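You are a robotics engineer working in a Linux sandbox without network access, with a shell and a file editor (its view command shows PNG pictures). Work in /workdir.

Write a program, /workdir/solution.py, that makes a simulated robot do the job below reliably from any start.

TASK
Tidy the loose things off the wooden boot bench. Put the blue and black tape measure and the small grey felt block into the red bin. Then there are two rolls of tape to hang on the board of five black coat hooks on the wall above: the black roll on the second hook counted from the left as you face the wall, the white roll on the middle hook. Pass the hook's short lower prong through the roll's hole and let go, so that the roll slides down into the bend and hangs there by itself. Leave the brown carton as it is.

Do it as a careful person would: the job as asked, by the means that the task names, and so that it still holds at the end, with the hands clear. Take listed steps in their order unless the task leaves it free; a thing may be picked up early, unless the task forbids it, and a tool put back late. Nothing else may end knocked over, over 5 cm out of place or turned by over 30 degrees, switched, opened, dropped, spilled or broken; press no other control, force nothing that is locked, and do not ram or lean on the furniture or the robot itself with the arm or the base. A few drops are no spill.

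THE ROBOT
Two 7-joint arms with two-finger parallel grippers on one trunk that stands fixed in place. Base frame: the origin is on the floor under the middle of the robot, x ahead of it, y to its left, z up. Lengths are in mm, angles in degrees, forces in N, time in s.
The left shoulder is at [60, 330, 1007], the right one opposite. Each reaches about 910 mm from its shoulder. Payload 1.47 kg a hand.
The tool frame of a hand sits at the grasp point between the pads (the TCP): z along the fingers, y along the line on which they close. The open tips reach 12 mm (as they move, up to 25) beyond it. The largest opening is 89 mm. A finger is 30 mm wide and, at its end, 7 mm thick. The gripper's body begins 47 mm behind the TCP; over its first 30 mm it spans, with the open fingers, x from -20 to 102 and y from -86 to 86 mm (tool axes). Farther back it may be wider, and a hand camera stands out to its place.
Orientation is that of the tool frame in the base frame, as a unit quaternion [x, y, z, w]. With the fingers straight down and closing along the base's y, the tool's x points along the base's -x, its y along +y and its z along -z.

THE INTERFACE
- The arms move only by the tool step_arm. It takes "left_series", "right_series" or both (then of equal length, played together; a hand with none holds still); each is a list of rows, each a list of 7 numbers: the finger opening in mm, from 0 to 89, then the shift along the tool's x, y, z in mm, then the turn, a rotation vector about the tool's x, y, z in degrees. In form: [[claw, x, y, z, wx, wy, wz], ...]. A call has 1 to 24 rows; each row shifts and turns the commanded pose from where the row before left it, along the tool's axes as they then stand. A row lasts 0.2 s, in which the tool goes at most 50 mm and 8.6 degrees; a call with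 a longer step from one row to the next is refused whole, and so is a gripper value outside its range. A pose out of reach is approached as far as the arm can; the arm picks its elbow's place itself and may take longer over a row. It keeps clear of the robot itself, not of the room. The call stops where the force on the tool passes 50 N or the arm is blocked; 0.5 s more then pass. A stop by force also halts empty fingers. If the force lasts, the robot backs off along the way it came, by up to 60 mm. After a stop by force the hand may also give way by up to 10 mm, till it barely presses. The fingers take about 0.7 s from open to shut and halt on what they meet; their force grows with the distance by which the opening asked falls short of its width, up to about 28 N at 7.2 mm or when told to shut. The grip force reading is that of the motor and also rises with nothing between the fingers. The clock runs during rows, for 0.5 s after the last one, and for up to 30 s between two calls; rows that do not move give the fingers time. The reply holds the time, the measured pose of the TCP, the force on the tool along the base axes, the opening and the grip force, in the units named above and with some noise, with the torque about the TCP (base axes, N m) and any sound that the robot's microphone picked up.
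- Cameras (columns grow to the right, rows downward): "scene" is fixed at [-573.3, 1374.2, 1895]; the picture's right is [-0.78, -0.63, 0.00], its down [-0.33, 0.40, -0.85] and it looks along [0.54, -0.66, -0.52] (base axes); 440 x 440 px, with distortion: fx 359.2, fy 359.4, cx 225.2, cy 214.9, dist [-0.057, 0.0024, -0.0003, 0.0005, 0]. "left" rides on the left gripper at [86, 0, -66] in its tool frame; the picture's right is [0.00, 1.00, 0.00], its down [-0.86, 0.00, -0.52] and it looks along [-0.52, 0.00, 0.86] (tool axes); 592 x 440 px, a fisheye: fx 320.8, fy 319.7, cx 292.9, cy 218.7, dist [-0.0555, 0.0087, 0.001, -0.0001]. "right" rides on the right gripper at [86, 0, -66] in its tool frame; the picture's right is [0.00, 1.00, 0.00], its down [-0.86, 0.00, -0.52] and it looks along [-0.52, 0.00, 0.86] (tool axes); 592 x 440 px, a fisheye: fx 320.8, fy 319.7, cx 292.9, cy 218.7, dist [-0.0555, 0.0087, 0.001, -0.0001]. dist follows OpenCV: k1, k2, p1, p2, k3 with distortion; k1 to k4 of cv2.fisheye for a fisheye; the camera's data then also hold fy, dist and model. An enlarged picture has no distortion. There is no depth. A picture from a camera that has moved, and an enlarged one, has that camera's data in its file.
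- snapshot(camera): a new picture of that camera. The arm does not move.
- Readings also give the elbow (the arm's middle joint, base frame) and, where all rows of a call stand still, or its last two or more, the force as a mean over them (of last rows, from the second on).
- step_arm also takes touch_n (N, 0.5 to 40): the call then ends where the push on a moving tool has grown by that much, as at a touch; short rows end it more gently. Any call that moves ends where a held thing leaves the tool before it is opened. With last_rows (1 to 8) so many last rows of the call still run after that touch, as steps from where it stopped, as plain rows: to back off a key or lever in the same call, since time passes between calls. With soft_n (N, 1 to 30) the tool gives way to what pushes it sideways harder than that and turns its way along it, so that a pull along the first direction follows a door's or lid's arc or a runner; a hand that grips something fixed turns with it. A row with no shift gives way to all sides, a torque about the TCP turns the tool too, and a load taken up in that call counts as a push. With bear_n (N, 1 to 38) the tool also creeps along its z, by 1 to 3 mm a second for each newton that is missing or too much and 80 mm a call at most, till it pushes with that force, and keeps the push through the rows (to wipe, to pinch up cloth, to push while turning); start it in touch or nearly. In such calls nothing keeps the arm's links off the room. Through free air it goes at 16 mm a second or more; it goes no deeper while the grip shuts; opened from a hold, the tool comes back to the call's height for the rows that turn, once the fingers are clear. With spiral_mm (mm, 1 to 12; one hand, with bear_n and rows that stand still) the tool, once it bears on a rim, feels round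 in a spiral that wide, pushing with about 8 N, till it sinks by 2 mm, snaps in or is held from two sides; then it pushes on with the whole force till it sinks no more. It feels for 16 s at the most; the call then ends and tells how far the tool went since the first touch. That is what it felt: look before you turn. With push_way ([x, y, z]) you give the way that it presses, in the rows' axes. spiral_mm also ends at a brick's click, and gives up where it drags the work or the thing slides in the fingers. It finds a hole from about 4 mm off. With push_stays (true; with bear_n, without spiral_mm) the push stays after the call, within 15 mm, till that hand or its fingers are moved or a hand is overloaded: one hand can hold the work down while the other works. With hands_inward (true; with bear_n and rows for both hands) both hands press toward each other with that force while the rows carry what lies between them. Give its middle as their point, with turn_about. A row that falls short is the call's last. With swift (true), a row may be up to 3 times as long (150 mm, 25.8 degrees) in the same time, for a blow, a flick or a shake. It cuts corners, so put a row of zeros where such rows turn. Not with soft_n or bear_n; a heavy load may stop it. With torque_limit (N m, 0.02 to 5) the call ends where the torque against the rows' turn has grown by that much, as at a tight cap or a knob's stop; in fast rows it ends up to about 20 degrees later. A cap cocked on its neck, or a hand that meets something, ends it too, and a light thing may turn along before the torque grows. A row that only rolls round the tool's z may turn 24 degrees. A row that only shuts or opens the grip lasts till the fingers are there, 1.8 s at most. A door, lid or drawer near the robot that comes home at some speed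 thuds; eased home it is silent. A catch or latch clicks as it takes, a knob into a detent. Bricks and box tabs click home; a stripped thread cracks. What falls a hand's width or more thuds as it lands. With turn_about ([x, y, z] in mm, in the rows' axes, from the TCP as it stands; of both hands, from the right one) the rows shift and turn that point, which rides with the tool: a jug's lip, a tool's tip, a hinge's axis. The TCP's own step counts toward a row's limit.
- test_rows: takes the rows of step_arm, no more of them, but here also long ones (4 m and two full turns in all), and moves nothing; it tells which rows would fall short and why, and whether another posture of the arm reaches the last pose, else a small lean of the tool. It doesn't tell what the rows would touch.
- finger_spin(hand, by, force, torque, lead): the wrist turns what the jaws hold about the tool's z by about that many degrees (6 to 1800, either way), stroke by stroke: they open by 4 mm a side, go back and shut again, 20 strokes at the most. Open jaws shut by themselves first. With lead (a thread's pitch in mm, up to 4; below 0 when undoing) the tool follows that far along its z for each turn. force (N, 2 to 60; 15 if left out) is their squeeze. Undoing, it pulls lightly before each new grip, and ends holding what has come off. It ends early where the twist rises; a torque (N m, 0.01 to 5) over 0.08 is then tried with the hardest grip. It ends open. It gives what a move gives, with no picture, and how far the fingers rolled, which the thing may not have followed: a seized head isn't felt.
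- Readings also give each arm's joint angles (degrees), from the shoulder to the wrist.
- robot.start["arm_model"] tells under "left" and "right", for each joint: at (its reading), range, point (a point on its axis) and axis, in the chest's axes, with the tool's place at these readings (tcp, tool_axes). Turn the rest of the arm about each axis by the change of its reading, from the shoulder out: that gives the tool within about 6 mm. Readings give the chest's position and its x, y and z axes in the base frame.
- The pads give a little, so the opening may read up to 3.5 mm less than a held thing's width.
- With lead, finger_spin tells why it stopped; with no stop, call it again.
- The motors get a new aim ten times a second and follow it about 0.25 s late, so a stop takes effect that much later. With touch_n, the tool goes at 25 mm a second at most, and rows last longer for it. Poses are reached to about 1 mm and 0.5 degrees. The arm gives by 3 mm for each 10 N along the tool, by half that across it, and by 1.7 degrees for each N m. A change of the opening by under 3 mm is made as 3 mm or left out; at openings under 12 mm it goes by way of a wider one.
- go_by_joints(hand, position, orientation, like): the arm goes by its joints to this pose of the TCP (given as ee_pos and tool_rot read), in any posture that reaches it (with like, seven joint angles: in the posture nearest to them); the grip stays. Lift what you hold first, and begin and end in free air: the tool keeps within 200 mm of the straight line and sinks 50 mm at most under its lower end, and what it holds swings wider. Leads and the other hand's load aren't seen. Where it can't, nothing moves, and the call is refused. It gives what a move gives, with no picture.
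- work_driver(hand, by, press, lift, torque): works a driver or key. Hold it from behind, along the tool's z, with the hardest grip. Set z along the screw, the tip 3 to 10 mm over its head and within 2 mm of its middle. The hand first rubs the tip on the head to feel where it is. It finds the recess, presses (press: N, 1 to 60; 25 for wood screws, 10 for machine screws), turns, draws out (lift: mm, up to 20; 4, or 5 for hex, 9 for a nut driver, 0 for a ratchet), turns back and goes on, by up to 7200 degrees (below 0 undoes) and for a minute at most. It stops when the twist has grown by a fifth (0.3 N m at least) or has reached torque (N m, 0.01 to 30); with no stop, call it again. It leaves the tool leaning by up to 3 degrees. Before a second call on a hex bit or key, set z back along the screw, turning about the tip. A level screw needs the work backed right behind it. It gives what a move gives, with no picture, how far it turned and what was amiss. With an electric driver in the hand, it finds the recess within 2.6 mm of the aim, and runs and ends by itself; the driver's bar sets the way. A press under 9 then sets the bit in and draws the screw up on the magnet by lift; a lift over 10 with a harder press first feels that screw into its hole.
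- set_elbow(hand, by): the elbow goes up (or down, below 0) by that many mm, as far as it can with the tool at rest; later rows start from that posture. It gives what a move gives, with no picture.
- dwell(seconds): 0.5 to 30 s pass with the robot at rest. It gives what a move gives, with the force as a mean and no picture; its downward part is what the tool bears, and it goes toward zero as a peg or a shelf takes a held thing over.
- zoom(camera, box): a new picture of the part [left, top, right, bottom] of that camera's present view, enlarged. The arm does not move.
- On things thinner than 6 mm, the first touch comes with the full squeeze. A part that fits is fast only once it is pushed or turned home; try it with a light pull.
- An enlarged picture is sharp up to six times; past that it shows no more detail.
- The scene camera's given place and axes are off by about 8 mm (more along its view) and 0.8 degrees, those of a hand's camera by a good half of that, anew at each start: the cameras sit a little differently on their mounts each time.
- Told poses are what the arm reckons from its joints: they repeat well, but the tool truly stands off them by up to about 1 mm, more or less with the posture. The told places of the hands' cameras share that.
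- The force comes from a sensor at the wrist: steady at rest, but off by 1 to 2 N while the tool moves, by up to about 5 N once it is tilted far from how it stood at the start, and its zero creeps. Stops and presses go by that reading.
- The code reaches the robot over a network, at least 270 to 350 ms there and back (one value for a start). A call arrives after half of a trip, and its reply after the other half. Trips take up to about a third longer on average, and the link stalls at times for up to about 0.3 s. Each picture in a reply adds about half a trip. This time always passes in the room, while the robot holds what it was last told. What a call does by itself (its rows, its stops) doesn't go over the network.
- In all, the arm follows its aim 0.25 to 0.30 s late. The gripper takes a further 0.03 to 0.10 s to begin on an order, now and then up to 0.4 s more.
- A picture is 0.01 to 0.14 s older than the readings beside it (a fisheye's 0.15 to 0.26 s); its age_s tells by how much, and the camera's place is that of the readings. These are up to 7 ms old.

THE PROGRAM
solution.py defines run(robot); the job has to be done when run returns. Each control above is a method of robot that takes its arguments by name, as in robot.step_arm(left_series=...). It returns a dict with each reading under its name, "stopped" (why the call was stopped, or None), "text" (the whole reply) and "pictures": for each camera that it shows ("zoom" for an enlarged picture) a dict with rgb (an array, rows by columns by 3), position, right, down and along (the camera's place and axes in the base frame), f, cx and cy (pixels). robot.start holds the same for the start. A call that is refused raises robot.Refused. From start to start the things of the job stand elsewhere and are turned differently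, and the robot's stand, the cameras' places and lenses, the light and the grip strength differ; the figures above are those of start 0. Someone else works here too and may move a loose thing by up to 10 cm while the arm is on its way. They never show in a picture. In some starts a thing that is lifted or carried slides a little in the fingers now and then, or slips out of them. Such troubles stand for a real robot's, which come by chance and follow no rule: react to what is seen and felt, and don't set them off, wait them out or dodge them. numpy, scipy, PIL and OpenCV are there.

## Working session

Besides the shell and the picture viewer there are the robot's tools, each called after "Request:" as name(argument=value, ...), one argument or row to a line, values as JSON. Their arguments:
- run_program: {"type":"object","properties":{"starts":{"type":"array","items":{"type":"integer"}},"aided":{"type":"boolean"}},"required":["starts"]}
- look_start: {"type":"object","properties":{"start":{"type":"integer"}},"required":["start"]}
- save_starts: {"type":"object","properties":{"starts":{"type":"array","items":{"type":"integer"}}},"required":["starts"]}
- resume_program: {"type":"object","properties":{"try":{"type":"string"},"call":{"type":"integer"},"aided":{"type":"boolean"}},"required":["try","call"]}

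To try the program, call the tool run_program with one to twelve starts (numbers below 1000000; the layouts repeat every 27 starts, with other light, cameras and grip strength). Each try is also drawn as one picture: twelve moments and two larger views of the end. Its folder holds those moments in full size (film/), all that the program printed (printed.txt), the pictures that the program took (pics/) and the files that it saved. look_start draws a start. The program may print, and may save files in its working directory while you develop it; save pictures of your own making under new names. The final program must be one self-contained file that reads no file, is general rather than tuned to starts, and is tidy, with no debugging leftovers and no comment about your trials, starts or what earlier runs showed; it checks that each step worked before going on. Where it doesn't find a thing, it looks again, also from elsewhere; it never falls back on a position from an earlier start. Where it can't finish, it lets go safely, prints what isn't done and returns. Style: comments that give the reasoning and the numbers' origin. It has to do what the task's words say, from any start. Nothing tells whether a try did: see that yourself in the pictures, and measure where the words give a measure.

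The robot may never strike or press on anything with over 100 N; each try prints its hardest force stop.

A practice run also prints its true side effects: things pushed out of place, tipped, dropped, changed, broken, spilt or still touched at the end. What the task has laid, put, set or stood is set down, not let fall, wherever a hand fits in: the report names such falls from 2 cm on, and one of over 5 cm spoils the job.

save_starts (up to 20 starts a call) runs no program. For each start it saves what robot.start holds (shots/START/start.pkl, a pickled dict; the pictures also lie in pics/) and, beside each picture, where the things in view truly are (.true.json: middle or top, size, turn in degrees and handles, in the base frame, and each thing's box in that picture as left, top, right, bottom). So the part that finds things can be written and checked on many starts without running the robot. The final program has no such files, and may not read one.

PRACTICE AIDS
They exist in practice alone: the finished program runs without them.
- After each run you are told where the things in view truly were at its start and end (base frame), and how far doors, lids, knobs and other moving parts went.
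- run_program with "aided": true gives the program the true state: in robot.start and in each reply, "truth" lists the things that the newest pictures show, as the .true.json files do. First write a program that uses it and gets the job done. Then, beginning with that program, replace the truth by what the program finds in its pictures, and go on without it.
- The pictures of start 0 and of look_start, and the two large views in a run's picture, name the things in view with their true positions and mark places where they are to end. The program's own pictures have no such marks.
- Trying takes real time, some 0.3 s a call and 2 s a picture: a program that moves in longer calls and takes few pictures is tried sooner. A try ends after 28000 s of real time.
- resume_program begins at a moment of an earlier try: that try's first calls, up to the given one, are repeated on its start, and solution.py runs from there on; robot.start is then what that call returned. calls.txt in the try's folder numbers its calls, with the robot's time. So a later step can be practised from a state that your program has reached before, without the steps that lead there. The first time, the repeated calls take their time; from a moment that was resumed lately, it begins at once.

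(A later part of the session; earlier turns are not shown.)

```bash
cd /workdir && cat parts/i_job*
```

```text
# ---------------------------------------------------------------------------------------------- the job

class Job:
    def __init__(self, robot):
        self.robot = robot
        self.arms = [Arm(robot, side) for side in ("left", "right")]
        self.bin = Thing("red bin", "red", [BIN])
        self.black, self.white = Thing("black roll", "black", [ROLL]), Thing("white roll", "white", [ROLL])
        self.measure = Thing("tape measure", "blue and black", tape_measure_shapes())
        self.block = Thing("felt block", "grey", block_shapes())
        # They are sought in this order, so that a roll or the carton's label isn't taken for something smaller.
        self.room = Room(things=[self.bin, Thing("carton", "brown", [CARTON]), self.black, self.white,
                                 self.measure, self.block])
        self.hung = []
        self.tried = []  # the grasps that were used in the present step

    # ------------------------------------------------------------------ looking at the bench

    def update(self, view, held=None):
        """Take in what a view shows of the bench. Returns the things that it shows."""
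        room = self.room
        # The wall's direction is known best from afar, its distance from close by.
        room.wall = refit_wall(view, room.wall, 0.1)[0]
        on_bench, seen = bench_region(view, room), []
        for thing in room.things:
            if thing is held or thing in self.hung:
                continue
            found = locate(view, room.wall, on_bench, thing, self.bin)
            if found:
                seen.append(thing)
                shape, pose, sureness = found
                distance = norm(origin(pose) - view.eye) / sureness ** 2  # a poor view counts as a distant one
                moved = thing.pose is None or norm(origin(pose) - origin(thing.pose)) > 0.03 * distance
                if moved or distance < max(thing.seen_from, 450):
                    thing.shape, thing.pose, thing.seen_from, thing.last_place = shape, pose, distance, origin(pose)
            if thing.pose is not None and (thing.shape is ROLL or found and thing.shape is CARTON):
                view.hidden |= view.region(carry(thing.pose, thing.shape.points()))
        return seen

    def look(self, arm):
        view = arm.view()
        if arm.load:
            thing, held = arm.load
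            view.hidden |= view.region(carry(arm.pose @ held, thing.shape.points()), 12)
        return self.update(view, arm.load and arm.load[0])

    def first_look(self):
        views = [arm.view(self.robot.start["pictures"][arm.side]) for arm in self.arms]
        self.room.wall = find_wall(views)
        for yaw in (25, -25):  # no bench in view: turn the cameras to the sides, where they stand
            if self.room.wall is None:
                for arm in self.arms:
                    arm.follow([arm.home @ spin(Z, yaw)])
                    views.append(arm.view())
                self.room.wall = find_wall(views)
        if self.room.wall is None:
            raise Setback("the bench was not found")
        for view in views:
            self.update(view)

    def nearest_first(self, place):
        """The arms by their distance from a place. One that is at work already has a head start."""
        return sorted(self.arms, key=lambda arm: norm(arm.chain.shoulder - place) - 150 * arm.is_out())

    def visit(self, poses):
        """Bring either hand to the first of some poses that can be reached. Returns its arm, or None."""
        arms = self.nearest_first(origin(poses[0]))
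        return next((arm for arm in arms for pose in poses if self.travel(arm, [pose])), None)

    def search(self, thing):
        """Look for a thing from higher up: first where it was seen last, then all along the bench."""
        wall, (low, high) = self.room.wall, self.room.bench_ends()
        stations = [(along, 400) for along in np.linspace(low + 150, high - 100, 4)]
        if thing.last_place is not None:
            last = carry(inverse(wall), thing.last_place)[1]
            stations = [(last, 260), (last + 90, 330), (last - 90, 330),
                        *sorted(stations, key=lambda station: abs(station[0] - last))]
        for along, height in stations:
            # Leaning by 30 degrees, the camera looks straight down at the middle of the bench.
            places = wall @ shift(np.array([-230, -290, -350]), np.clip(along, low, high), height)
            arm = self.visit(places @ spin(Y, -30) @ DOWN)
            if arm:
                arm.grip(WIDE_OPEN)  # shut fingers would hide the middle of the picture
                if thing in self.look(arm):
                    return
        thing.pose = None
        raise Setback(f"the {thing.name} was not found")

    # ------------------------------------------------------------------ getting about

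    def other(self, arm):
        return self.arms[arm is self.arms[0]]

    def space(self, arm, load, alone=True):
        """The space of an arm; if `alone`, as it will be once the other arm is parked."""
        other = self.other(arm)
        posture = other.home_angles if alone and other.is_out() else other.angles
        return Space(self.room, arm, load, other.chain.balls(posture, HAND_BALLS))

    def travel(self, arm, work, onward=None, alone=True):
        """Go to the first of the poses `work`, in a posture in which straight moves along them can follow, and from
        which the target `onward` is near. Returns whether there was a way."""
        if alone and self.other(arm).is_out():
            if not self.space(arm, arm.load).target(work):
                return False
            self.park(self.other(arm))
        space = self.space(arm, arm.load, alone=False)
        if space.is_at_hand(arm, work):
            arm.follow(work[:1])
            return True
        way_out, way_in = space.roomy(arm.pose), space.roomy(work[0])
        # A load goes straight where it can, since that is slow and keeps it low.
        if arm.load and space.is_clear(way_out, way_in):
            if space.trace(arm.angles, [arm.pose, way_out, way_in, *work])[1] > 15:
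                arm.follow([way_out, way_in, work[0]])
                return True
        for _ in range(5):
            target = space.target(work)
            if not target:
                break
            way_out = space.roomy(arm.pose)
            posture, margin = space.trace(arm.angles, [arm.pose, way_out])
            draw_back = not is_near(arm.pose, way_out, 1, 1) and margin > min(space.margin(arm.angles), 0) - 5
            route = space.route(posture if draw_back else arm.angles, target.before(onward) if onward else target)
            if route is None:
                break
            if draw_back:
                arm.follow([way_out])
            if all(arm.swing(posture) for posture in route):
                arm.follow(work[:1])
                return True
        return False

    def park(self, arm):
        if arm.is_out():
            self.travel(arm, [arm.home], Target(arm.home, arm.home_angles[None], np.zeros(1)), alone=False)

    def park_both(self):
        for arm in self.arms:
            self.park(arm)

    # ------------------------------------------------------------------ picking up and setting down

    def plan(self, thing, deliveries):
        """The cheapest arm and grasp with which a thing can be taken and also delivered, and the delivery's target.

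        deliveries(arm, load, grasp) yields the ways to deliver it, each as a cost and the poses of that work.
        """
        grasps = (roll_grasps if thing.shape is ROLL else block_grasps)(self.room, thing)
        best, choice = np.inf, None
        for arm in self.nearest_first(origin(thing.pose)):
            empty, options = self.space(arm, None), []
            for grasp in grasps:
                if arm.chain.reaches(np.array([grasp.pose, above(grasp.pose)])).all():
                    # After a setback another grasp gets its chance. The one that the hand is over already is kept
                    # if at all possible, since every other needs a new look.
                    used = sum(np.allclose(grasp.held, other.held) for other in self.tried)
                    away = not is_near(arm.pose, above(grasp.pose), *CONFIRMED)
                    options.append((grasp.cost + 30 * used + 80 * away + 20 * self.other(arm).is_out(), grasp))
            for cost, grasp in sorted(options, key=lambda option: option[0])[:80]:
                if cost + 25 > best:  # the ways cost about that much at the least
                    break
                load, work = (thing, grasp.held), [above(grasp.pose), grasp.pose]
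                laden = self.space(arm, load)
                targets = ((price, laden.target(poses)) for price, poses in deliveries(arm, load, grasp))
                price, onward = next((pair for pair in itertools.islice(targets, 8) if pair[1]), (0, None))
                fetch = onward and empty.target(work)
                if fetch:
                    total = cost + price + fetch.before(onward).cost_from(arm.angles)
                    if total < best:
                        best, choice = total, (arm, grasp, onward)
        if choice is None:
            raise NoWay(f"no way was found to take the {thing.name} where it belongs")
        return choice

    def take(self, thing, deliveries):
        """Pick a thing up. It may have been moved meanwhile, so the hand goes down only right after a look
        from straight above has confirmed the plan. Returns the arm."""
        seen_from = None
        for _ in range(7):
            if thing.pose is None:
                self.search(thing)
            arm, grasp, onward = self.plan(thing, deliveries)
            goal = above(grasp.pose)
            arm.grip(min(arm.opening, grasp.opening))  # the narrower opening is the safer one on the way
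            if not self.travel(arm, [goal, grasp.pose], onward):
                self.tried.append(grasp)
                continue
            arm.grip(grasp.opening)
            if seen_from is not None and is_near(seen_from, goal, *CONFIRMED):
                break
            seen_from = arm.pose if thing in self.look(arm) else None
            if seen_from is None:
                self.search(thing)
        else:
            raise Setback(f"the hand did not come to stand over the {thing.name}")
        self.tried.append(grasp)
        arm.settle(goal)
        if arm.feel(grasp.pose, 4) and origin(arm.pose)[2] > origin(grasp.pose)[2] + 3:
            raise Setback(f"the hand touched something on its way down to the {thing.name}")
        arm.grip(0)
        if abs(arm.width - grasp.width) > 7:
            width = arm.width
            arm.grip(grasp.opening)
            raise Setback(f"the fingers shut to {width:.0f} mm on the {thing.name}")
        arm.load, thing.pose = (thing, grasp.held), None
        arm.follow([goal], 15)
        return arm

    def set_down(self, arm, spots):
        """Put what the hand holds on the best of spots(), as they are after a look from close by."""
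        thing, held = arm.load
        for _ in range(4):
            self.look(arm)
            start = arm.pose
            options = itertools.islice(set_down_work(self.room, arm, arm.load, arm.width, start, spots()), 30)
            over, down = next((work for _, work in options if self.travel(arm, work)), (None, None))
            if over is None:
                raise Setback(f"no place was found for the {thing.name}")
            if is_near(start, over, 60, 45):
                break
        arm.settle(over)
        # The thing may have slid down between the pads, so it is the touch that tells where it stands.
        touched = arm.feel(shift(z=-12) @ down, 3)
        if not touched or origin(arm.pose)[2] > origin(down)[2] + 50:
            raise Setback(f"the {thing.name} did not come to stand where it should")
        arm.load, thing.pose, thing.seen_from = None, down @ held, np.inf
        thing.last_place = origin(thing.pose)
        arm.grip(loosened(arm.width))
        arm.follow([over], 25)

    def move(self, thing, spots):
        """Take a thing to one of spots(), and see where it has come to stand."""
        arm = self.take(thing, lambda arm, load, grasp: set_down_work(self.room, arm, load, grasp.width, grasp.pose,
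                                                                      spots()))
        self.set_down(arm, spots)
        if thing not in self.look(arm):
            self.search(thing)

    def stow(self, thing, waiting):
        """Put a thing into the bin; by way of a nearer spot on the bench, if no arm and grasp serve at both ends."""
        for _ in range(3):
            if self.bin.pose is None:
                self.search(self.bin)
            try:
                self.move(thing, lambda: bin_spots(self.bin, thing, waiting))
            except NoWay:
                source, target = origin(thing.pose), origin(self.bin.pose)
                if not self.bin.covers(source):  # if it fell in and the hand doesn't fit there, it may stay
                    self.move(thing, lambda: bench_spots(self.room, self.bin, thing, source, target))
            if self.bin.covers(origin(thing.pose)):
                return
        raise Setback(f"the {thing.name} could not be brought to the bin")

    # ------------------------------------------------------------------ the rolls

    def find_hooks(self):
        """Look at the wall from in front of the rolls, then from further along it, till all five hooks show."""
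        wall = self.room.wall
        rolls = [origin(roll.pose) for roll in (self.black, self.white) if roll.pose is not None]
        middle = carry(inverse(wall), np.mean(rolls or [arm.chain.shoulder for arm in self.arms], 0))[1] - 60
        places = [middle, middle - 300, middle + 300]
        for _ in range(5):
            arm = places and self.visit(wall @ shift(np.array([-330, -280, -400]), places.pop(0), 920)
                                        @ spin(Y, -115) @ DOWN)
            rack, hooks = find_rack(arm.view(), wall) if arm else (None, 0)
            if hooks == 5:
                self.room.rack = rack
                return
            if rack is not None:
                places.insert(0, carry(inverse(wall), origin(rack))[1])
        raise Setback("the five hooks were not found")

    def hanging_work(self, load, hook):
        """The hand's poses for seeing the hook over the roll's rim and for threading, if it has room there."""
        poses = np.array([threading_pose(hook, SIGHTING, SIGHTING_LIFT), threading_pose(hook, READY),
                          threading_pose(hook, HOME + 4)]) @ inverse(load[1])
        hand = carry(poses[-1], hand_points(RELEASE))
        if all(other.distance(hand).min() > 10 for other in self.hung):
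            yield 0, [*poses, poses[-1] @ spin(Y, -10)]  # the hand will have to make up for the roll's sagging

    def measure_grip(self, arm):
        """Take a picture and find in it how the roll sits in the fingers: it can pivot there, and slide out."""
        (roll, held), view = arm.load, arm.view()
        pivot, slide = grid(np.arange(-45, 46, 3), np.arange(-24, 25, 2))
        pose, support = refit_roll(view, arm.pose @ spin(Y, pivot) @ held @ shift(z=slide))
        if support < 0.3:
            raise Setback(f"the {roll.name} could not be made out in the fingers")
        arm.load = roll, inverse(arm.pose) @ pose
        for ring in (pose, *(other.pose for other in self.hung)):
            view.hidden |= view.region(carry(ring, ROLL.hull), 4)
        return view

    def aim(self, arm, number):
        """Line the roll up with the gap. Roll and hooks are measured in one picture, so the camera's error cancels."""
        for doubt in (8, 4, 4, 4, 4):
            rack, shares = refit_rack(self.measure_grip(arm), self.room.rack, doubt)
            if shares.sum() < 1:
                self.room.rack = None
                raise Setback("the hooks could not be made out from close by")
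            self.room.rack, hook = rack, hook_pose(rack, number)
            work = [threading_pose(hook, depth) @ inverse(arm.load[1]) for depth in (READY, HOME + 4)]
            lined_up = is_near(arm.pose, work[0], 2, 2)
            if not self.travel(arm, work):
                raise Setback("the hook is out of reach, as the roll now sits in the fingers")
            arm.settle(work[0])
            if lined_up:
                return hook
        raise Setback("the roll could not be lined up with the hook")

    def thread(self, arm, hook):
        """Slide the roll onto the lower prong. Returns whether a picture shows it far enough on.

        Forces are exact only at rest, and from about 6 N the roll pivots in the fingers. So it goes in steps too
        short to build up that force, and after each step it gives way to what it touches.
        """
        to_tool, axes, free = inverse(arm.load[1]), threading_pose(hook, 0)[:3, :3], arm.rest()
        depth, lift, aside = NEAR, 0.0, 0.0
        if arm.feel(threading_pose(hook, depth) @ to_tool, 4):
            return False
        for _ in range(45):
            up, left, back = push = (arm.rest() - free) @ axes
            touching = norm(push) > 1.0
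            if depth >= (SECURE + 2 if touching else HOME) or abs(lift) > 6:
                break
            if touching:  # the upper prong pushes down; anything else is the lower prong's tip
                lift += -0.7 if up < -0.3 * norm(push) else 0.7
                aside += 0.7 * left / norm(push)
                depth -= 1.5 * (back > 1.5)
            else:
                depth += 2.5
            arm.play([threading_pose(hook, depth, lift, aside) @ to_tool])
        self.measure_grip(arm)
        top = carry(inverse(threading_pose(hook, 0)) @ arm.pose @ arm.load[1], np.array([47.0, 0, 0]))
        return -top[2] >= SECURE and abs(top[0] - 47) < 8

    def bring(self, roll, number):
        """Take a roll from the bench, thread it onto its hook and let go."""
        hook = hook_pose(self.room.rack, number)
        arm = self.take(roll, lambda arm, load, grasp: self.hanging_work(load, hook))
        if not any(self.travel(arm, work) for _, work in self.hanging_work(arm.load, hook)):
            raise Setback(f"no way was found to bring the {roll.name} to its hook")
        for _ in range(3):
            if self.thread(arm, self.aim(arm, number)):
                break
            self.back_off(arm)
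        else:
            raise Setback(f"the {roll.name} did not go over the prong")
        arm.load, roll.last_place = None, origin(hook)
        arm.grip(loosened(arm.width))  # in two stages, so that it sinks between the pads instead of dropping
        arm.grip(RELEASE)
        self.back_off(arm)

    def hangs(self, roll, number):
        """Look whether a roll is at rest on the lower prong of its hook."""
        hook = hook_pose(self.room.rack, number)
        arm = self.visit(hook @ shift(np.array([-145, -200]), 0, -36) @ spin(Y, -88) @ DOWN)
        if not arm:
            raise Setback(f"no way was found to look at the hook of the {roll.name}")
        arm.grip(WIDE_OPEN)
        resting, top = hanging_pose(hook), np.array([47.0, 0, 20])
        pose, support = refit_roll(arm.view(), resting @ shift(*grid(*[np.arange(-9, 10, 3)] * 3)))
        return support > 0.3 and norm(carry(pose, top) - carry(resting, top)) < 10

    def hang(self, roll, number):
        if self.room.rack is None:
            self.find_hooks()
        hook = hook_pose(self.room.rack, number)
        # A roll that left the fingers at the hook may hang there already.
        if roll.last_place is None or norm(roll.last_place - origin(hook)) > 100:
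            self.bring(roll, number)
        if not self.hangs(roll, number):
            roll.last_place = origin(hook) * (1, 1, 0)
            raise Setback(f"the {roll.name} does not hang on its hook")
        roll.pose = hanging_pose(hook_pose(self.room.rack, number))
        self.hung.append(roll)

    # ------------------------------------------------------------------ setbacks

    def back_off(self, arm):
        """Get a hand clear: up from the bench, or back from the hooks the way it came in."""
        wall = self.room.wall
        x, _, z = carry(inverse(wall), origin(arm.pose))
        if z < HOVER:
            arm.follow([shift(z=HOVER + 25 - z) @ arm.pose], 20)
        elif z > 750 and x > -140:
            way = threading_pose(wall, 0)[:3, 2] if arm.load else -arm.pose[:3, 2]
            arm.follow([shift(*way * (140 + x) / abs(way @ wall[:3, 0])) @ arm.pose], 6)

    def recover(self):
        """Get both hands clear and empty: what is still held is set down on the bench."""
        for arm in self.arms if self.room.wall is not None else ():
            self.back_off(arm)
            if arm.load:
                thing, here = arm.load[0], origin(arm.pose)
                self.set_down(arm, lambda: bench_spots(self.room, self.bin, thing, here, here))

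    def attempt(self, step, tries=7):
        """Try a step till it works, each time with clear and empty hands. Returns whether it did."""
        self.tried = []
        for _ in range(tries):
            try:
                self.recover()
                step()
                return True
            except Setback as setback:
                print(f"Setback: {setback}.")
        return False


def run(robot):
    job = Job(robot)
    if not job.attempt(job.first_look, tries=1):
        print("Not done: nothing was touched.")
        return
    steps = {"the tape measure into the bin": lambda: job.stow(job.measure, job.block),
             "the felt block into the bin": lambda: job.stow(job.block, None),
             "the black roll onto the second hook": lambda: job.hang(job.black, 2),
             "the white roll onto the middle hook": lambda: job.hang(job.white, 3),
             "the hands clear and empty": job.park_both}
    missing = [name for name, step in steps.items() if not job.attempt(step)]
    print("Not done: " + "; ".join(missing) + "." if missing else "Done.")
```

```bash
cd /workdir && cat parts/f_space.py parts/g_arm.py parts/h_grasps.py
```

```text
# ---------------------------------------------------------------------------------------------- choosing ways

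# The trunk as boxes (lowest and highest corner): pedestal, plate, post, head, and the columns under the shoulders.
TRUNK = np.array([[(-120, -120, 0), (120, 120, 675)], [(-135, -465, 675), (165, 465, 742)],
                  [(-133, -33, 742), (-67, 33, 1500)], [(-165, -90, 1470), (30, 90, 1605)],
                  [(8, 278, 742), (112, 382, 1007)], [(8, -382, 742), (112, -278, 1007)]], float)
UPPER_ARM, FOREARM, WRIST, HAND = 1, 6, 12, 16  # the first of an arm's balls that belongs to each part
PER_DEGREE = 0.15  # the cost of turning the joints; a cost of 1 is about as bad as a grasp that is 1 mm off centre
RANDOM = np.random.default_rng(0)


@dataclass
class Target:
    """The postures at a roomy pose, `entry`, from which a piece of work can be done, with their costs."""
    entry: np.ndarray
    postures: np.ndarray
    costs: np.ndarray

    def cost_from(self, postures):
        return (PER_DEGREE * norm(postures[..., None, :] - self.postures) + self.costs).min(-1)

    def before(self, onward):
        """This target, with the cost of going on to another."""
        return Target(self.entry, self.postures, self.costs + onward.cost_from(self.postures))


class Space:
    """Where an arm can be with a load, between the room, the trunk and the other arm.

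    The robot keeps clear of itself but not of the room, and long straight moves run its joints into their ends.
    So the posture for each piece of work is chosen here, and the way there is planned in joint angles.
    """

    def __init__(self, room, arm, load, other_balls):
        self.room, self.chain, self.refused, self.other_balls = room, arm.chain, arm.refused, other_balls
        self.hand = HAND_BALLS
        if load:
            size = np.array(load[0].shape.size)
            radius = norm(size[1:] if load[0].shape is ROLL else size) / 2
            self.hand = np.vstack([HAND_BALLS, (*carry(load[1], size / 2 * Z), radius)])

    def margin(self, postures):
        """How far postures are from all that limits them, in mm or the like; above 0 is enough for slow moves.

        The hand's distance from the room isn't part of it, since the hand has to come close to its work.
        """
        middles, radii = self.chain.balls(postures, self.hand)
        others, other_radii = self.other_balls

        def gap(part, balls, sizes):
            return (norm(middles[..., part, None, :] - balls[..., None, :, :]) - radii[part, None] - sizes).min((-1, -2))

        outer = middles[..., FOREARM - 2:, None, :]
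        to_trunk = from_box(np.maximum(TRUNK[:, 0] - outer, outer - TRUNK[:, 1])).min(-1) - radii[FOREARM - 2:]
        to_room = self.room.distance(middles[..., UPPER_ARM:HAND, :]) - radii[UPPER_ARM:HAND]
        return np.min([to_room.min(-1) - 15, to_trunk.min(-1) - 10, gap(slice(FOREARM - 2, None), others, other_radii) - 20,
                       gap(slice(WRIST, None), middles[..., :FOREARM, :], radii[:FOREARM]) - 10,
                       gap(slice(HAND, None), middles[..., FOREARM:WRIST, :], radii[FOREARM:WRIST]) - 10,
                       3 * (self.chain.slack(postures) - 3),
                       2 * (postures[..., 3] - 38),  # the elbow is straight at 22 degrees
                       *(2 * (norm(postures - posture) - 10) for posture in self.refused)], 0)

    def hand_room(self, poses):
        return (self.room.distance(carry(poses, self.hand[:, :3])) - self.hand[:, 3]).min(-1)

    def is_clear(self, start, goal):
        """Whether the hand has 20 mm of room on a straight move, or else about as much as at its ends."""
        rooms = self.hand_room(np.array([start, *glide([start, goal], 20, 6)]))
        return rooms.min() > min(20, rooms[0], rooms[-1]) - 3

    def is_at_hand(self, arm, work):
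        """Whether an arm can go on to some work by a short, straight move."""
        return (is_near(arm.pose, work[0], 110, 25) and self.is_clear(arm.pose, work[0])
                and self.trace(arm.angles, [arm.pose, *work])[1] > 0)

    def roomy(self, pose):
        """The nearest pose, higher up or further from the wall, in which the hand has room for a quick move."""
        back, up = grid(np.arange(0, 241, 20), np.arange(0, 151, 30))
        poses = shift(*(np.outer(Z, up) - np.outer(self.room.wall[:3, 0], back))) @ pose
        return poses[np.argmin(np.hypot(back, up) + 100 * np.maximum(40 - self.hand_room(poses), 0))]

    def trace(self, postures, path):
        """Where straight moves along a path take the postures at its start, and the least margin on the way."""
        trail = self.chain.track(postures, glide(path, 30, 6))
        leaps = np.abs(np.diff(trail, axis=-2)).max(-1)  # the joints leap near a posture in which the arm locks
        return trail[..., -1, :], np.minimum(self.margin(trail[..., 1:, :]), 6 * (20 - leaps)).min(-1)

    def target(self, work):
        """The target for straight moves along the poses `work`, of which the first is in free air; or None."""
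        postures = self.chain.solve(work[-1])
        margins = self.margin(postures)
        postures, margins = postures[margins > 5], margins[margins > 5]
        if not len(postures):
            return None
        entry = self.roomy(work[0])
        postures, on_the_way = self.trace(postures, [*work[::-1], entry])
        margins = np.min([margins, on_the_way, self.margin(postures) - 10], 0)
        good = margins > 5
        return Target(entry, postures[good], 0.8 * np.maximum(50 - margins[good], 0)) if good.any() else None

    def route(self, start, target):
        """Postures that lead by straight lines in joint angles to one of the target's; or None.

        First a way with plenty of room to one of the cheapest is sought. A load stays low over the bench if it can,
        in case it slips.
        """
        top = origin(np.array([self.chain.pose(start), target.entry]))[:, 2].max() + 150

        def plain(postures):
            return np.minimum(self.margin(postures), self.hand_room(self.chain.pose(postures)))

        def sheltered(postures):
            place = carry(self.chain.pose(postures), self.hand[-1, :3])
            (x, y, _), (low, high) = np.moveaxis(carry(inverse(self.room.wall), place), -1, 0), self.room.bench_ends()
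            return np.min([plain(postures), x + BENCH_DEPTH, y - low, high - y, top - place[..., 2]], 0)

        costs = PER_DEGREE * norm(target.postures - start) + target.costs
        margins = (sheltered, plain) if len(self.hand) > len(HAND_BALLS) else (plain,)
        for margin, (needed, dearer, rounds) in itertools.product(margins, ((35, 6, 30), (15, 25, 40), (15, np.inf, 80))):
            def is_free(postures, margin=margin, needed=needed, at_start=margin(start)):
                """Where the arm starts with too little margin, it need only gain some as it goes."""
                return margin(postures) > np.minimum(needed, at_start - 3 + norm(postures - start) / 2)

            goals = target.postures[(costs < costs.min() + dearer) & is_free(target.postures)]
            path = grow_path(self.chain, start, goals, is_free, rounds) if len(goals) else None
            if path is not None:
                return shortened(path, is_free)[1:]
        return None


def grow_path(chain, start, goals, is_free, rounds):
    """A path from a posture to one of the goals, or None.

    A tree of free postures grows from either end, in turn, toward random postures and toward the other's new tips.
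    """
    trees, tips = [[[start]], [[goal] for goal in goals]], goals  # each node is kept as the branch that leads to it
    for side in itertools.islice(itertools.cycle((0, 1)), 2 * rounds):
        nodes = np.array([branch[-1] for branch in trees[side]])
        aims = np.vstack([tips, RANDOM.uniform(chain.low, chain.high, (30, 7))])
        nearest = cdist(aims, nodes).argmin(1)
        away = aims - nodes[nearest]
        steps = nodes[nearest] + np.linspace(0, 1, 9)[1:, None, None] * away * 30 / np.maximum(norm(away), 30)[:, None]
        free = is_free(steps).all(0)
        for k in np.flatnonzero((free & (norm(away) <= 30))[:len(tips)]):
            path = trees[side][nearest[k]] + trees[1 - side][k - len(tips)][::-1]
            return path[::-1] if side else path
        tips = steps[-1, free]
        trees[side] += [trees[side][parent] + [tip] for parent, tip in zip(nearest[free], tips)]
    return None


def shortened(path, is_free):
    """A path with its corners cut, from both ends in turn, and with few stops."""
    def line(a, b, spacing):
        return np.linspace(a, b, 2 + int(norm(b - a) / spacing))

    for spacing in (15, 15, 15, 15, np.inf, np.inf):
        ahead = [path[0], *(point for a, b in itertools.pairwise(path) for point in line(a, b, spacing)[1:])]
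        path = [ahead.pop(0)]
        while ahead:
            furthest = next((k for k in range(len(ahead) - 1, 0, -1) if is_free(line(path[-1], ahead[k], 4)).all()), 0)
            path.append(ahead[furthest])
            del ahead[:furthest + 1]
        path.reverse()
    return path


# ---------------------------------------------------------------------------------------------- moving an arm

class Arm:
    def __init__(self, robot, side):
        self.robot, self.side, self.chain = robot, side, Chain(robot.start, side)
        self.load = None   # what the hand holds: the thing, and its pose in the tool frame
        self.refused = []  # postures to which the robot would not go
        self.read(robot.start)
        self.home, self.home_angles, self.opening = self.pose, self.angles, WIDE_OPEN
        picture = robot.start["pictures"][side]
        # Most of the first picture is grey wall and floor, which tells the camera's colour cast.
        colours = picture["rgb"][60:-60, 100:-100].reshape(-1, 3) + 1.0
        self.cast = np.median(colours / colours[:, 1:2], 0)
        self.mount = calibrate(picture, self.pose, self.width, self.cast)

    def read(self, reply):
        self.pose = frame(Rotation.from_quat(reply[f"{self.side}_tool_rot"]).as_matrix(), reply[f"{self.side}_ee_pos"])
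        self.width, self.angles = reply[f"{self.side}_gripper_width"], np.array(reply[f"{self.side}_joint angles"])
        self.force = np.array(reply[f"{self.side}_contact_force"])

    def view(self, picture=None):
        """A picture of the hand's camera in which the hand itself is marked as hidden."""
        view = View(picture or self.robot.snapshot(camera=self.side)["pictures"][self.side], self.mount, self.cast)
        for part in (PALM, *finger_parts(self.width)):
            view.hidden |= view.region(carry(self.pose, part), 3)
        return view

    def is_out(self):
        return not is_near(self.pose, self.home, 20, 10)

    def was_stopped(self, reply):
        """Take in the reply to a move. Raises if what was held is gone."""
        self.read(reply)
        if self.load and reply["stopped"]:
            self.rest()  # empty fingers need a moment to shut
        if self.load and self.width < 8:
            thing, self.load = self.load[0], None
            thing.last_place = origin(self.pose)
            raise Setback(f"the {thing.name} slipped out of the fingers")
        return bool(reply["stopped"])

    def play(self, poses, **options):
        """Go to one pose in each row. Returns whether the arm was stopped."""
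        for part in np.array_split(np.array(poses), (len(poses) + 23) // 24):
            rows = [[self.opening, *step_between(a, b).tolist()] for a, b in itertools.pairwise([self.pose, *part])]
            if self.was_stopped(self.robot.step_arm(**{f"{self.side}_series": rows}, **options)):
                return True
            if not is_near(self.pose, part[-1], 12, 4):
                raise Setback(f"the {self.side} arm fell short")
        return False

    def follow(self, path, mm=30.0):
        """Move through free air, straight from pose to pose, by so much in each row."""
        if self.play(glide([self.pose, *path], mm, 7.5)):
            raise Setback(f"the {self.side} arm was stopped on its way")

    def settle(self, goal):
        """Go to a nearby pose, and take out what is left of the error."""
        for _ in range(2):
            if not is_near(self.pose, goal, 0.6, 0.4):
                self.follow([goal], 20)

    def feel(self, goal, force):
        """Move slowly till the goal or a touch. Returns whether it touched."""
        return self.play(glide([self.pose, goal], 5, 2), touch_n=force)

    def swing(self, posture):
        """Go to a posture along the straight line in joint angles. Returns whether the robot went that way.

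        The robot refuses a line on which the tool strays far or sinks by 50 mm, so long ones are halved.
        """
        line = origin(self.chain.pose(np.linspace(self.angles, posture, 9)))
        if np.abs(posture - self.angles).max() > 70 or norm(line - np.linspace(line[0], line[-1], 9)).max() > 40:
            return self.swing((self.angles + posture) / 2) and self.swing(posture)
        goal = self.chain.pose(posture)
        try:
            reply = self.robot.go_by_joints(hand=self.side, position=origin(goal).tolist(), like=posture.tolist(),
                                            orientation=Rotation.from_matrix(goal[:3, :3]).as_quat().tolist())
        except self.robot.Refused:
            reply = None
        if reply and self.was_stopped(reply):
            raise Setback(f"the {self.side} arm was stopped on its way")
        if reply and np.abs(posture - self.angles).max() < 12:
            return True
        self.refused.append(posture)
        return False

    def grip(self, opening):
        if opening != self.opening:
            self.opening = float(opening)
            self.play([self.pose])

    def rest(self):
        """Wait a moment. Returns the mean force on the tool, which is exact only at rest."""
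        self.read(self.robot.dwell(seconds=0.5))
        return self.force


# ---------------------------------------------------------------------------------------------- choosing grasps

HOVER = 115.0   # from this much higher a load passes over the bin (60 mm), even if it has slid down to the tips
MARGIN = 3.5    # the least room that is left between the hand and anything else
CONFIRMED = 35, 17  # a look holds good for grasps that lie within so many mm and degrees of where it was taken


@dataclass
class Grasp:
    pose: np.ndarray
    held: np.ndarray  # the thing's pose in the tool frame
    opening: float    # on the way in
    width: float      # what the fingers should read when shut
    cost: float


def above(pose):
    return shift(z=HOVER) @ pose


def loosened(width):
    """The opening that lets go of a thing."""
    return min(width + 10, WIDE_OPEN)


def usable_grasps(room, thing, base, hands, costs, opening, width):
    """Those poses of the hand, given in the frame `base`, in which it has room; little room costs extra."""
    poses = base @ hands
    room_left = room.clearance(carry(poses, hand_points(opening, width)), ignore=thing, bench=3)
    return [Grasp(pose, inverse(hand), opening, width, cost + 3 * max(15 - left, 0))
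            for pose, hand, cost, left in zip(poses, hands, costs, room_left) if left >= MARGIN]


def block_grasps(room, thing):
    """Grasps across the width or, if need be, the length. The hand may lean about the line of closing."""
    length, width, height = thing.shape.size
    grasps = []
    for across, along, yaws, price in ((width, length, (0, 180), 0), (length, width, (90, 270), 25)):
        yaw, lean, slide = grid(yaws, (-20, -10, 0, 10, 20, 30, 38, 45, 52), np.array((0, -0.15, 0.15)) * along)
        # The point 14 mm up the pads goes over the middle, as low as half the height or as the pads' corners allow.
        lowest = 4 + 14 * np.cos(np.radians(lean)) + 16 * np.abs(np.sin(np.radians(lean)))
        hands = (spin(Z, yaw) @ shift(slide, 0, np.maximum(height / 2, lowest)) @ spin(Y, -lean) @ DOWN
                 @ shift(z=14 - tip_reach(across)))
        costs = price + 0.6 * np.abs(lean) + np.abs(slide)
        for play, surcharge in ((22, 0), (12, 15)):
            grasps += usable_grasps(room, thing, thing.pose, hands, costs + surcharge,
                                    min(across + play, WIDE_OPEN), across)
    return grasps


def roll_grasps(room, thing):
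    """Grasps on the roll's wall, left or right of the hole, with the camera over the part that will hang on the prong.

    Leaning by 30 degrees, the hand is level at the hook, and its camera looks straight along the roll's axis.
    The flat pad bridges the inside of the curve, so the 18 mm wall reads as 25 mm with its middle at 43 mm.
    """
    yaw, lean, side = grid(np.arange(-90, 91, 15), (30, 38, 45), (1, -1))
    base = frame(room.wall[:3, :3], origin(thing.pose)) @ spin(Z, yaw)
    hands = shift(0, 43 * side, 28.5) @ spin(Y, -lean) @ DOWN @ shift(z=-5)
    return usable_grasps(room, thing, base, hands, 0.3 * np.abs(yaw) + 3 * (lean - 30), 50.0, 25.0)


def bin_spots(tray, thing, waiting):
    """Poses for a thing on the bin's floor, with costs. If another is waiting, it goes to the far end."""
    x, y, yaw = grid(np.arange(-45, 46, 15), np.arange(-72, 73, 12), np.arange(0, 360, 15))
    poses = tray.pose @ shift(x, y, BIN_FLOOR) @ spin(Z, yaw)
    if waiting is None or waiting.pose is None:
        return poses, 0.1 * np.hypot(x, y)
    return poses, 0.1 * np.abs(x) - 0.8 * np.abs(y) - 0.1 * norm(origin(poses) - origin(waiting.pose))


def bench_spots(room, tray, thing, source, near):
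    """Poses on the bench with plenty of room around them, about and between two points; cheaper near the second."""
    ends, (low, high) = carry(inverse(room.wall), np.array([source, near]))[:, 1], room.bench_ends()
    ys = np.arange(max(ends.min() - 240, low + 90), min(ends.max() + 240, high - 90), 30)
    x, y, yaw = grid(np.arange(-280, -100, 35), ys, np.arange(0, 360, 30))
    poses, needed = room.wall @ shift(x, y) @ spin(Z, yaw), norm(np.array(thing.shape.size[:2])) / 2 + 20
    free = room.distance(origin(poses), ignore=thing, bench=-1) > needed
    if tray.pose is not None:
        free &= ~tray.covers(origin(poses))
    return poses[free], 0.3 * norm(origin(poses[free]) - near)


def set_down_work(room, arm, load, width, start, spots):
    """Ways down to one of the spots with a load, such that there is room to open the fingers, the best first.

    Each comes as its cost, the pose above and the pose below.
    """
    (thing, held), (places, costs) = load, spots
    poses = places @ inverse(held)
    costs = costs + 0.25 * angle_between(poses, start)
    order = np.argsort(costs)
    order = order[(arm.chain.reaches(poses) & arm.chain.reaches(above(poses)))[order]]
    hand = hand_points(loosened(width))
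    for batch in np.array_split(order, len(order) // 200 + 1):
        # The thing itself gets 5 mm more room than the hand, since it may sit a little differently in the fingers.
        batch = batch[room.clearance(carry(places[batch], thing.shape.points()), ignore=thing, bench=-1) > MARGIN + 5]
        left = room.clearance(carry(poses[batch], hand), ignore=thing, bench=1)
        totals = costs[batch] + 3 * np.maximum(15 - left, 0)
        for k in np.argsort(totals):
            if left[k] >= MARGIN:
                yield totals[k], [above(poses[batch[k]]), poses[batch[k]]]
```

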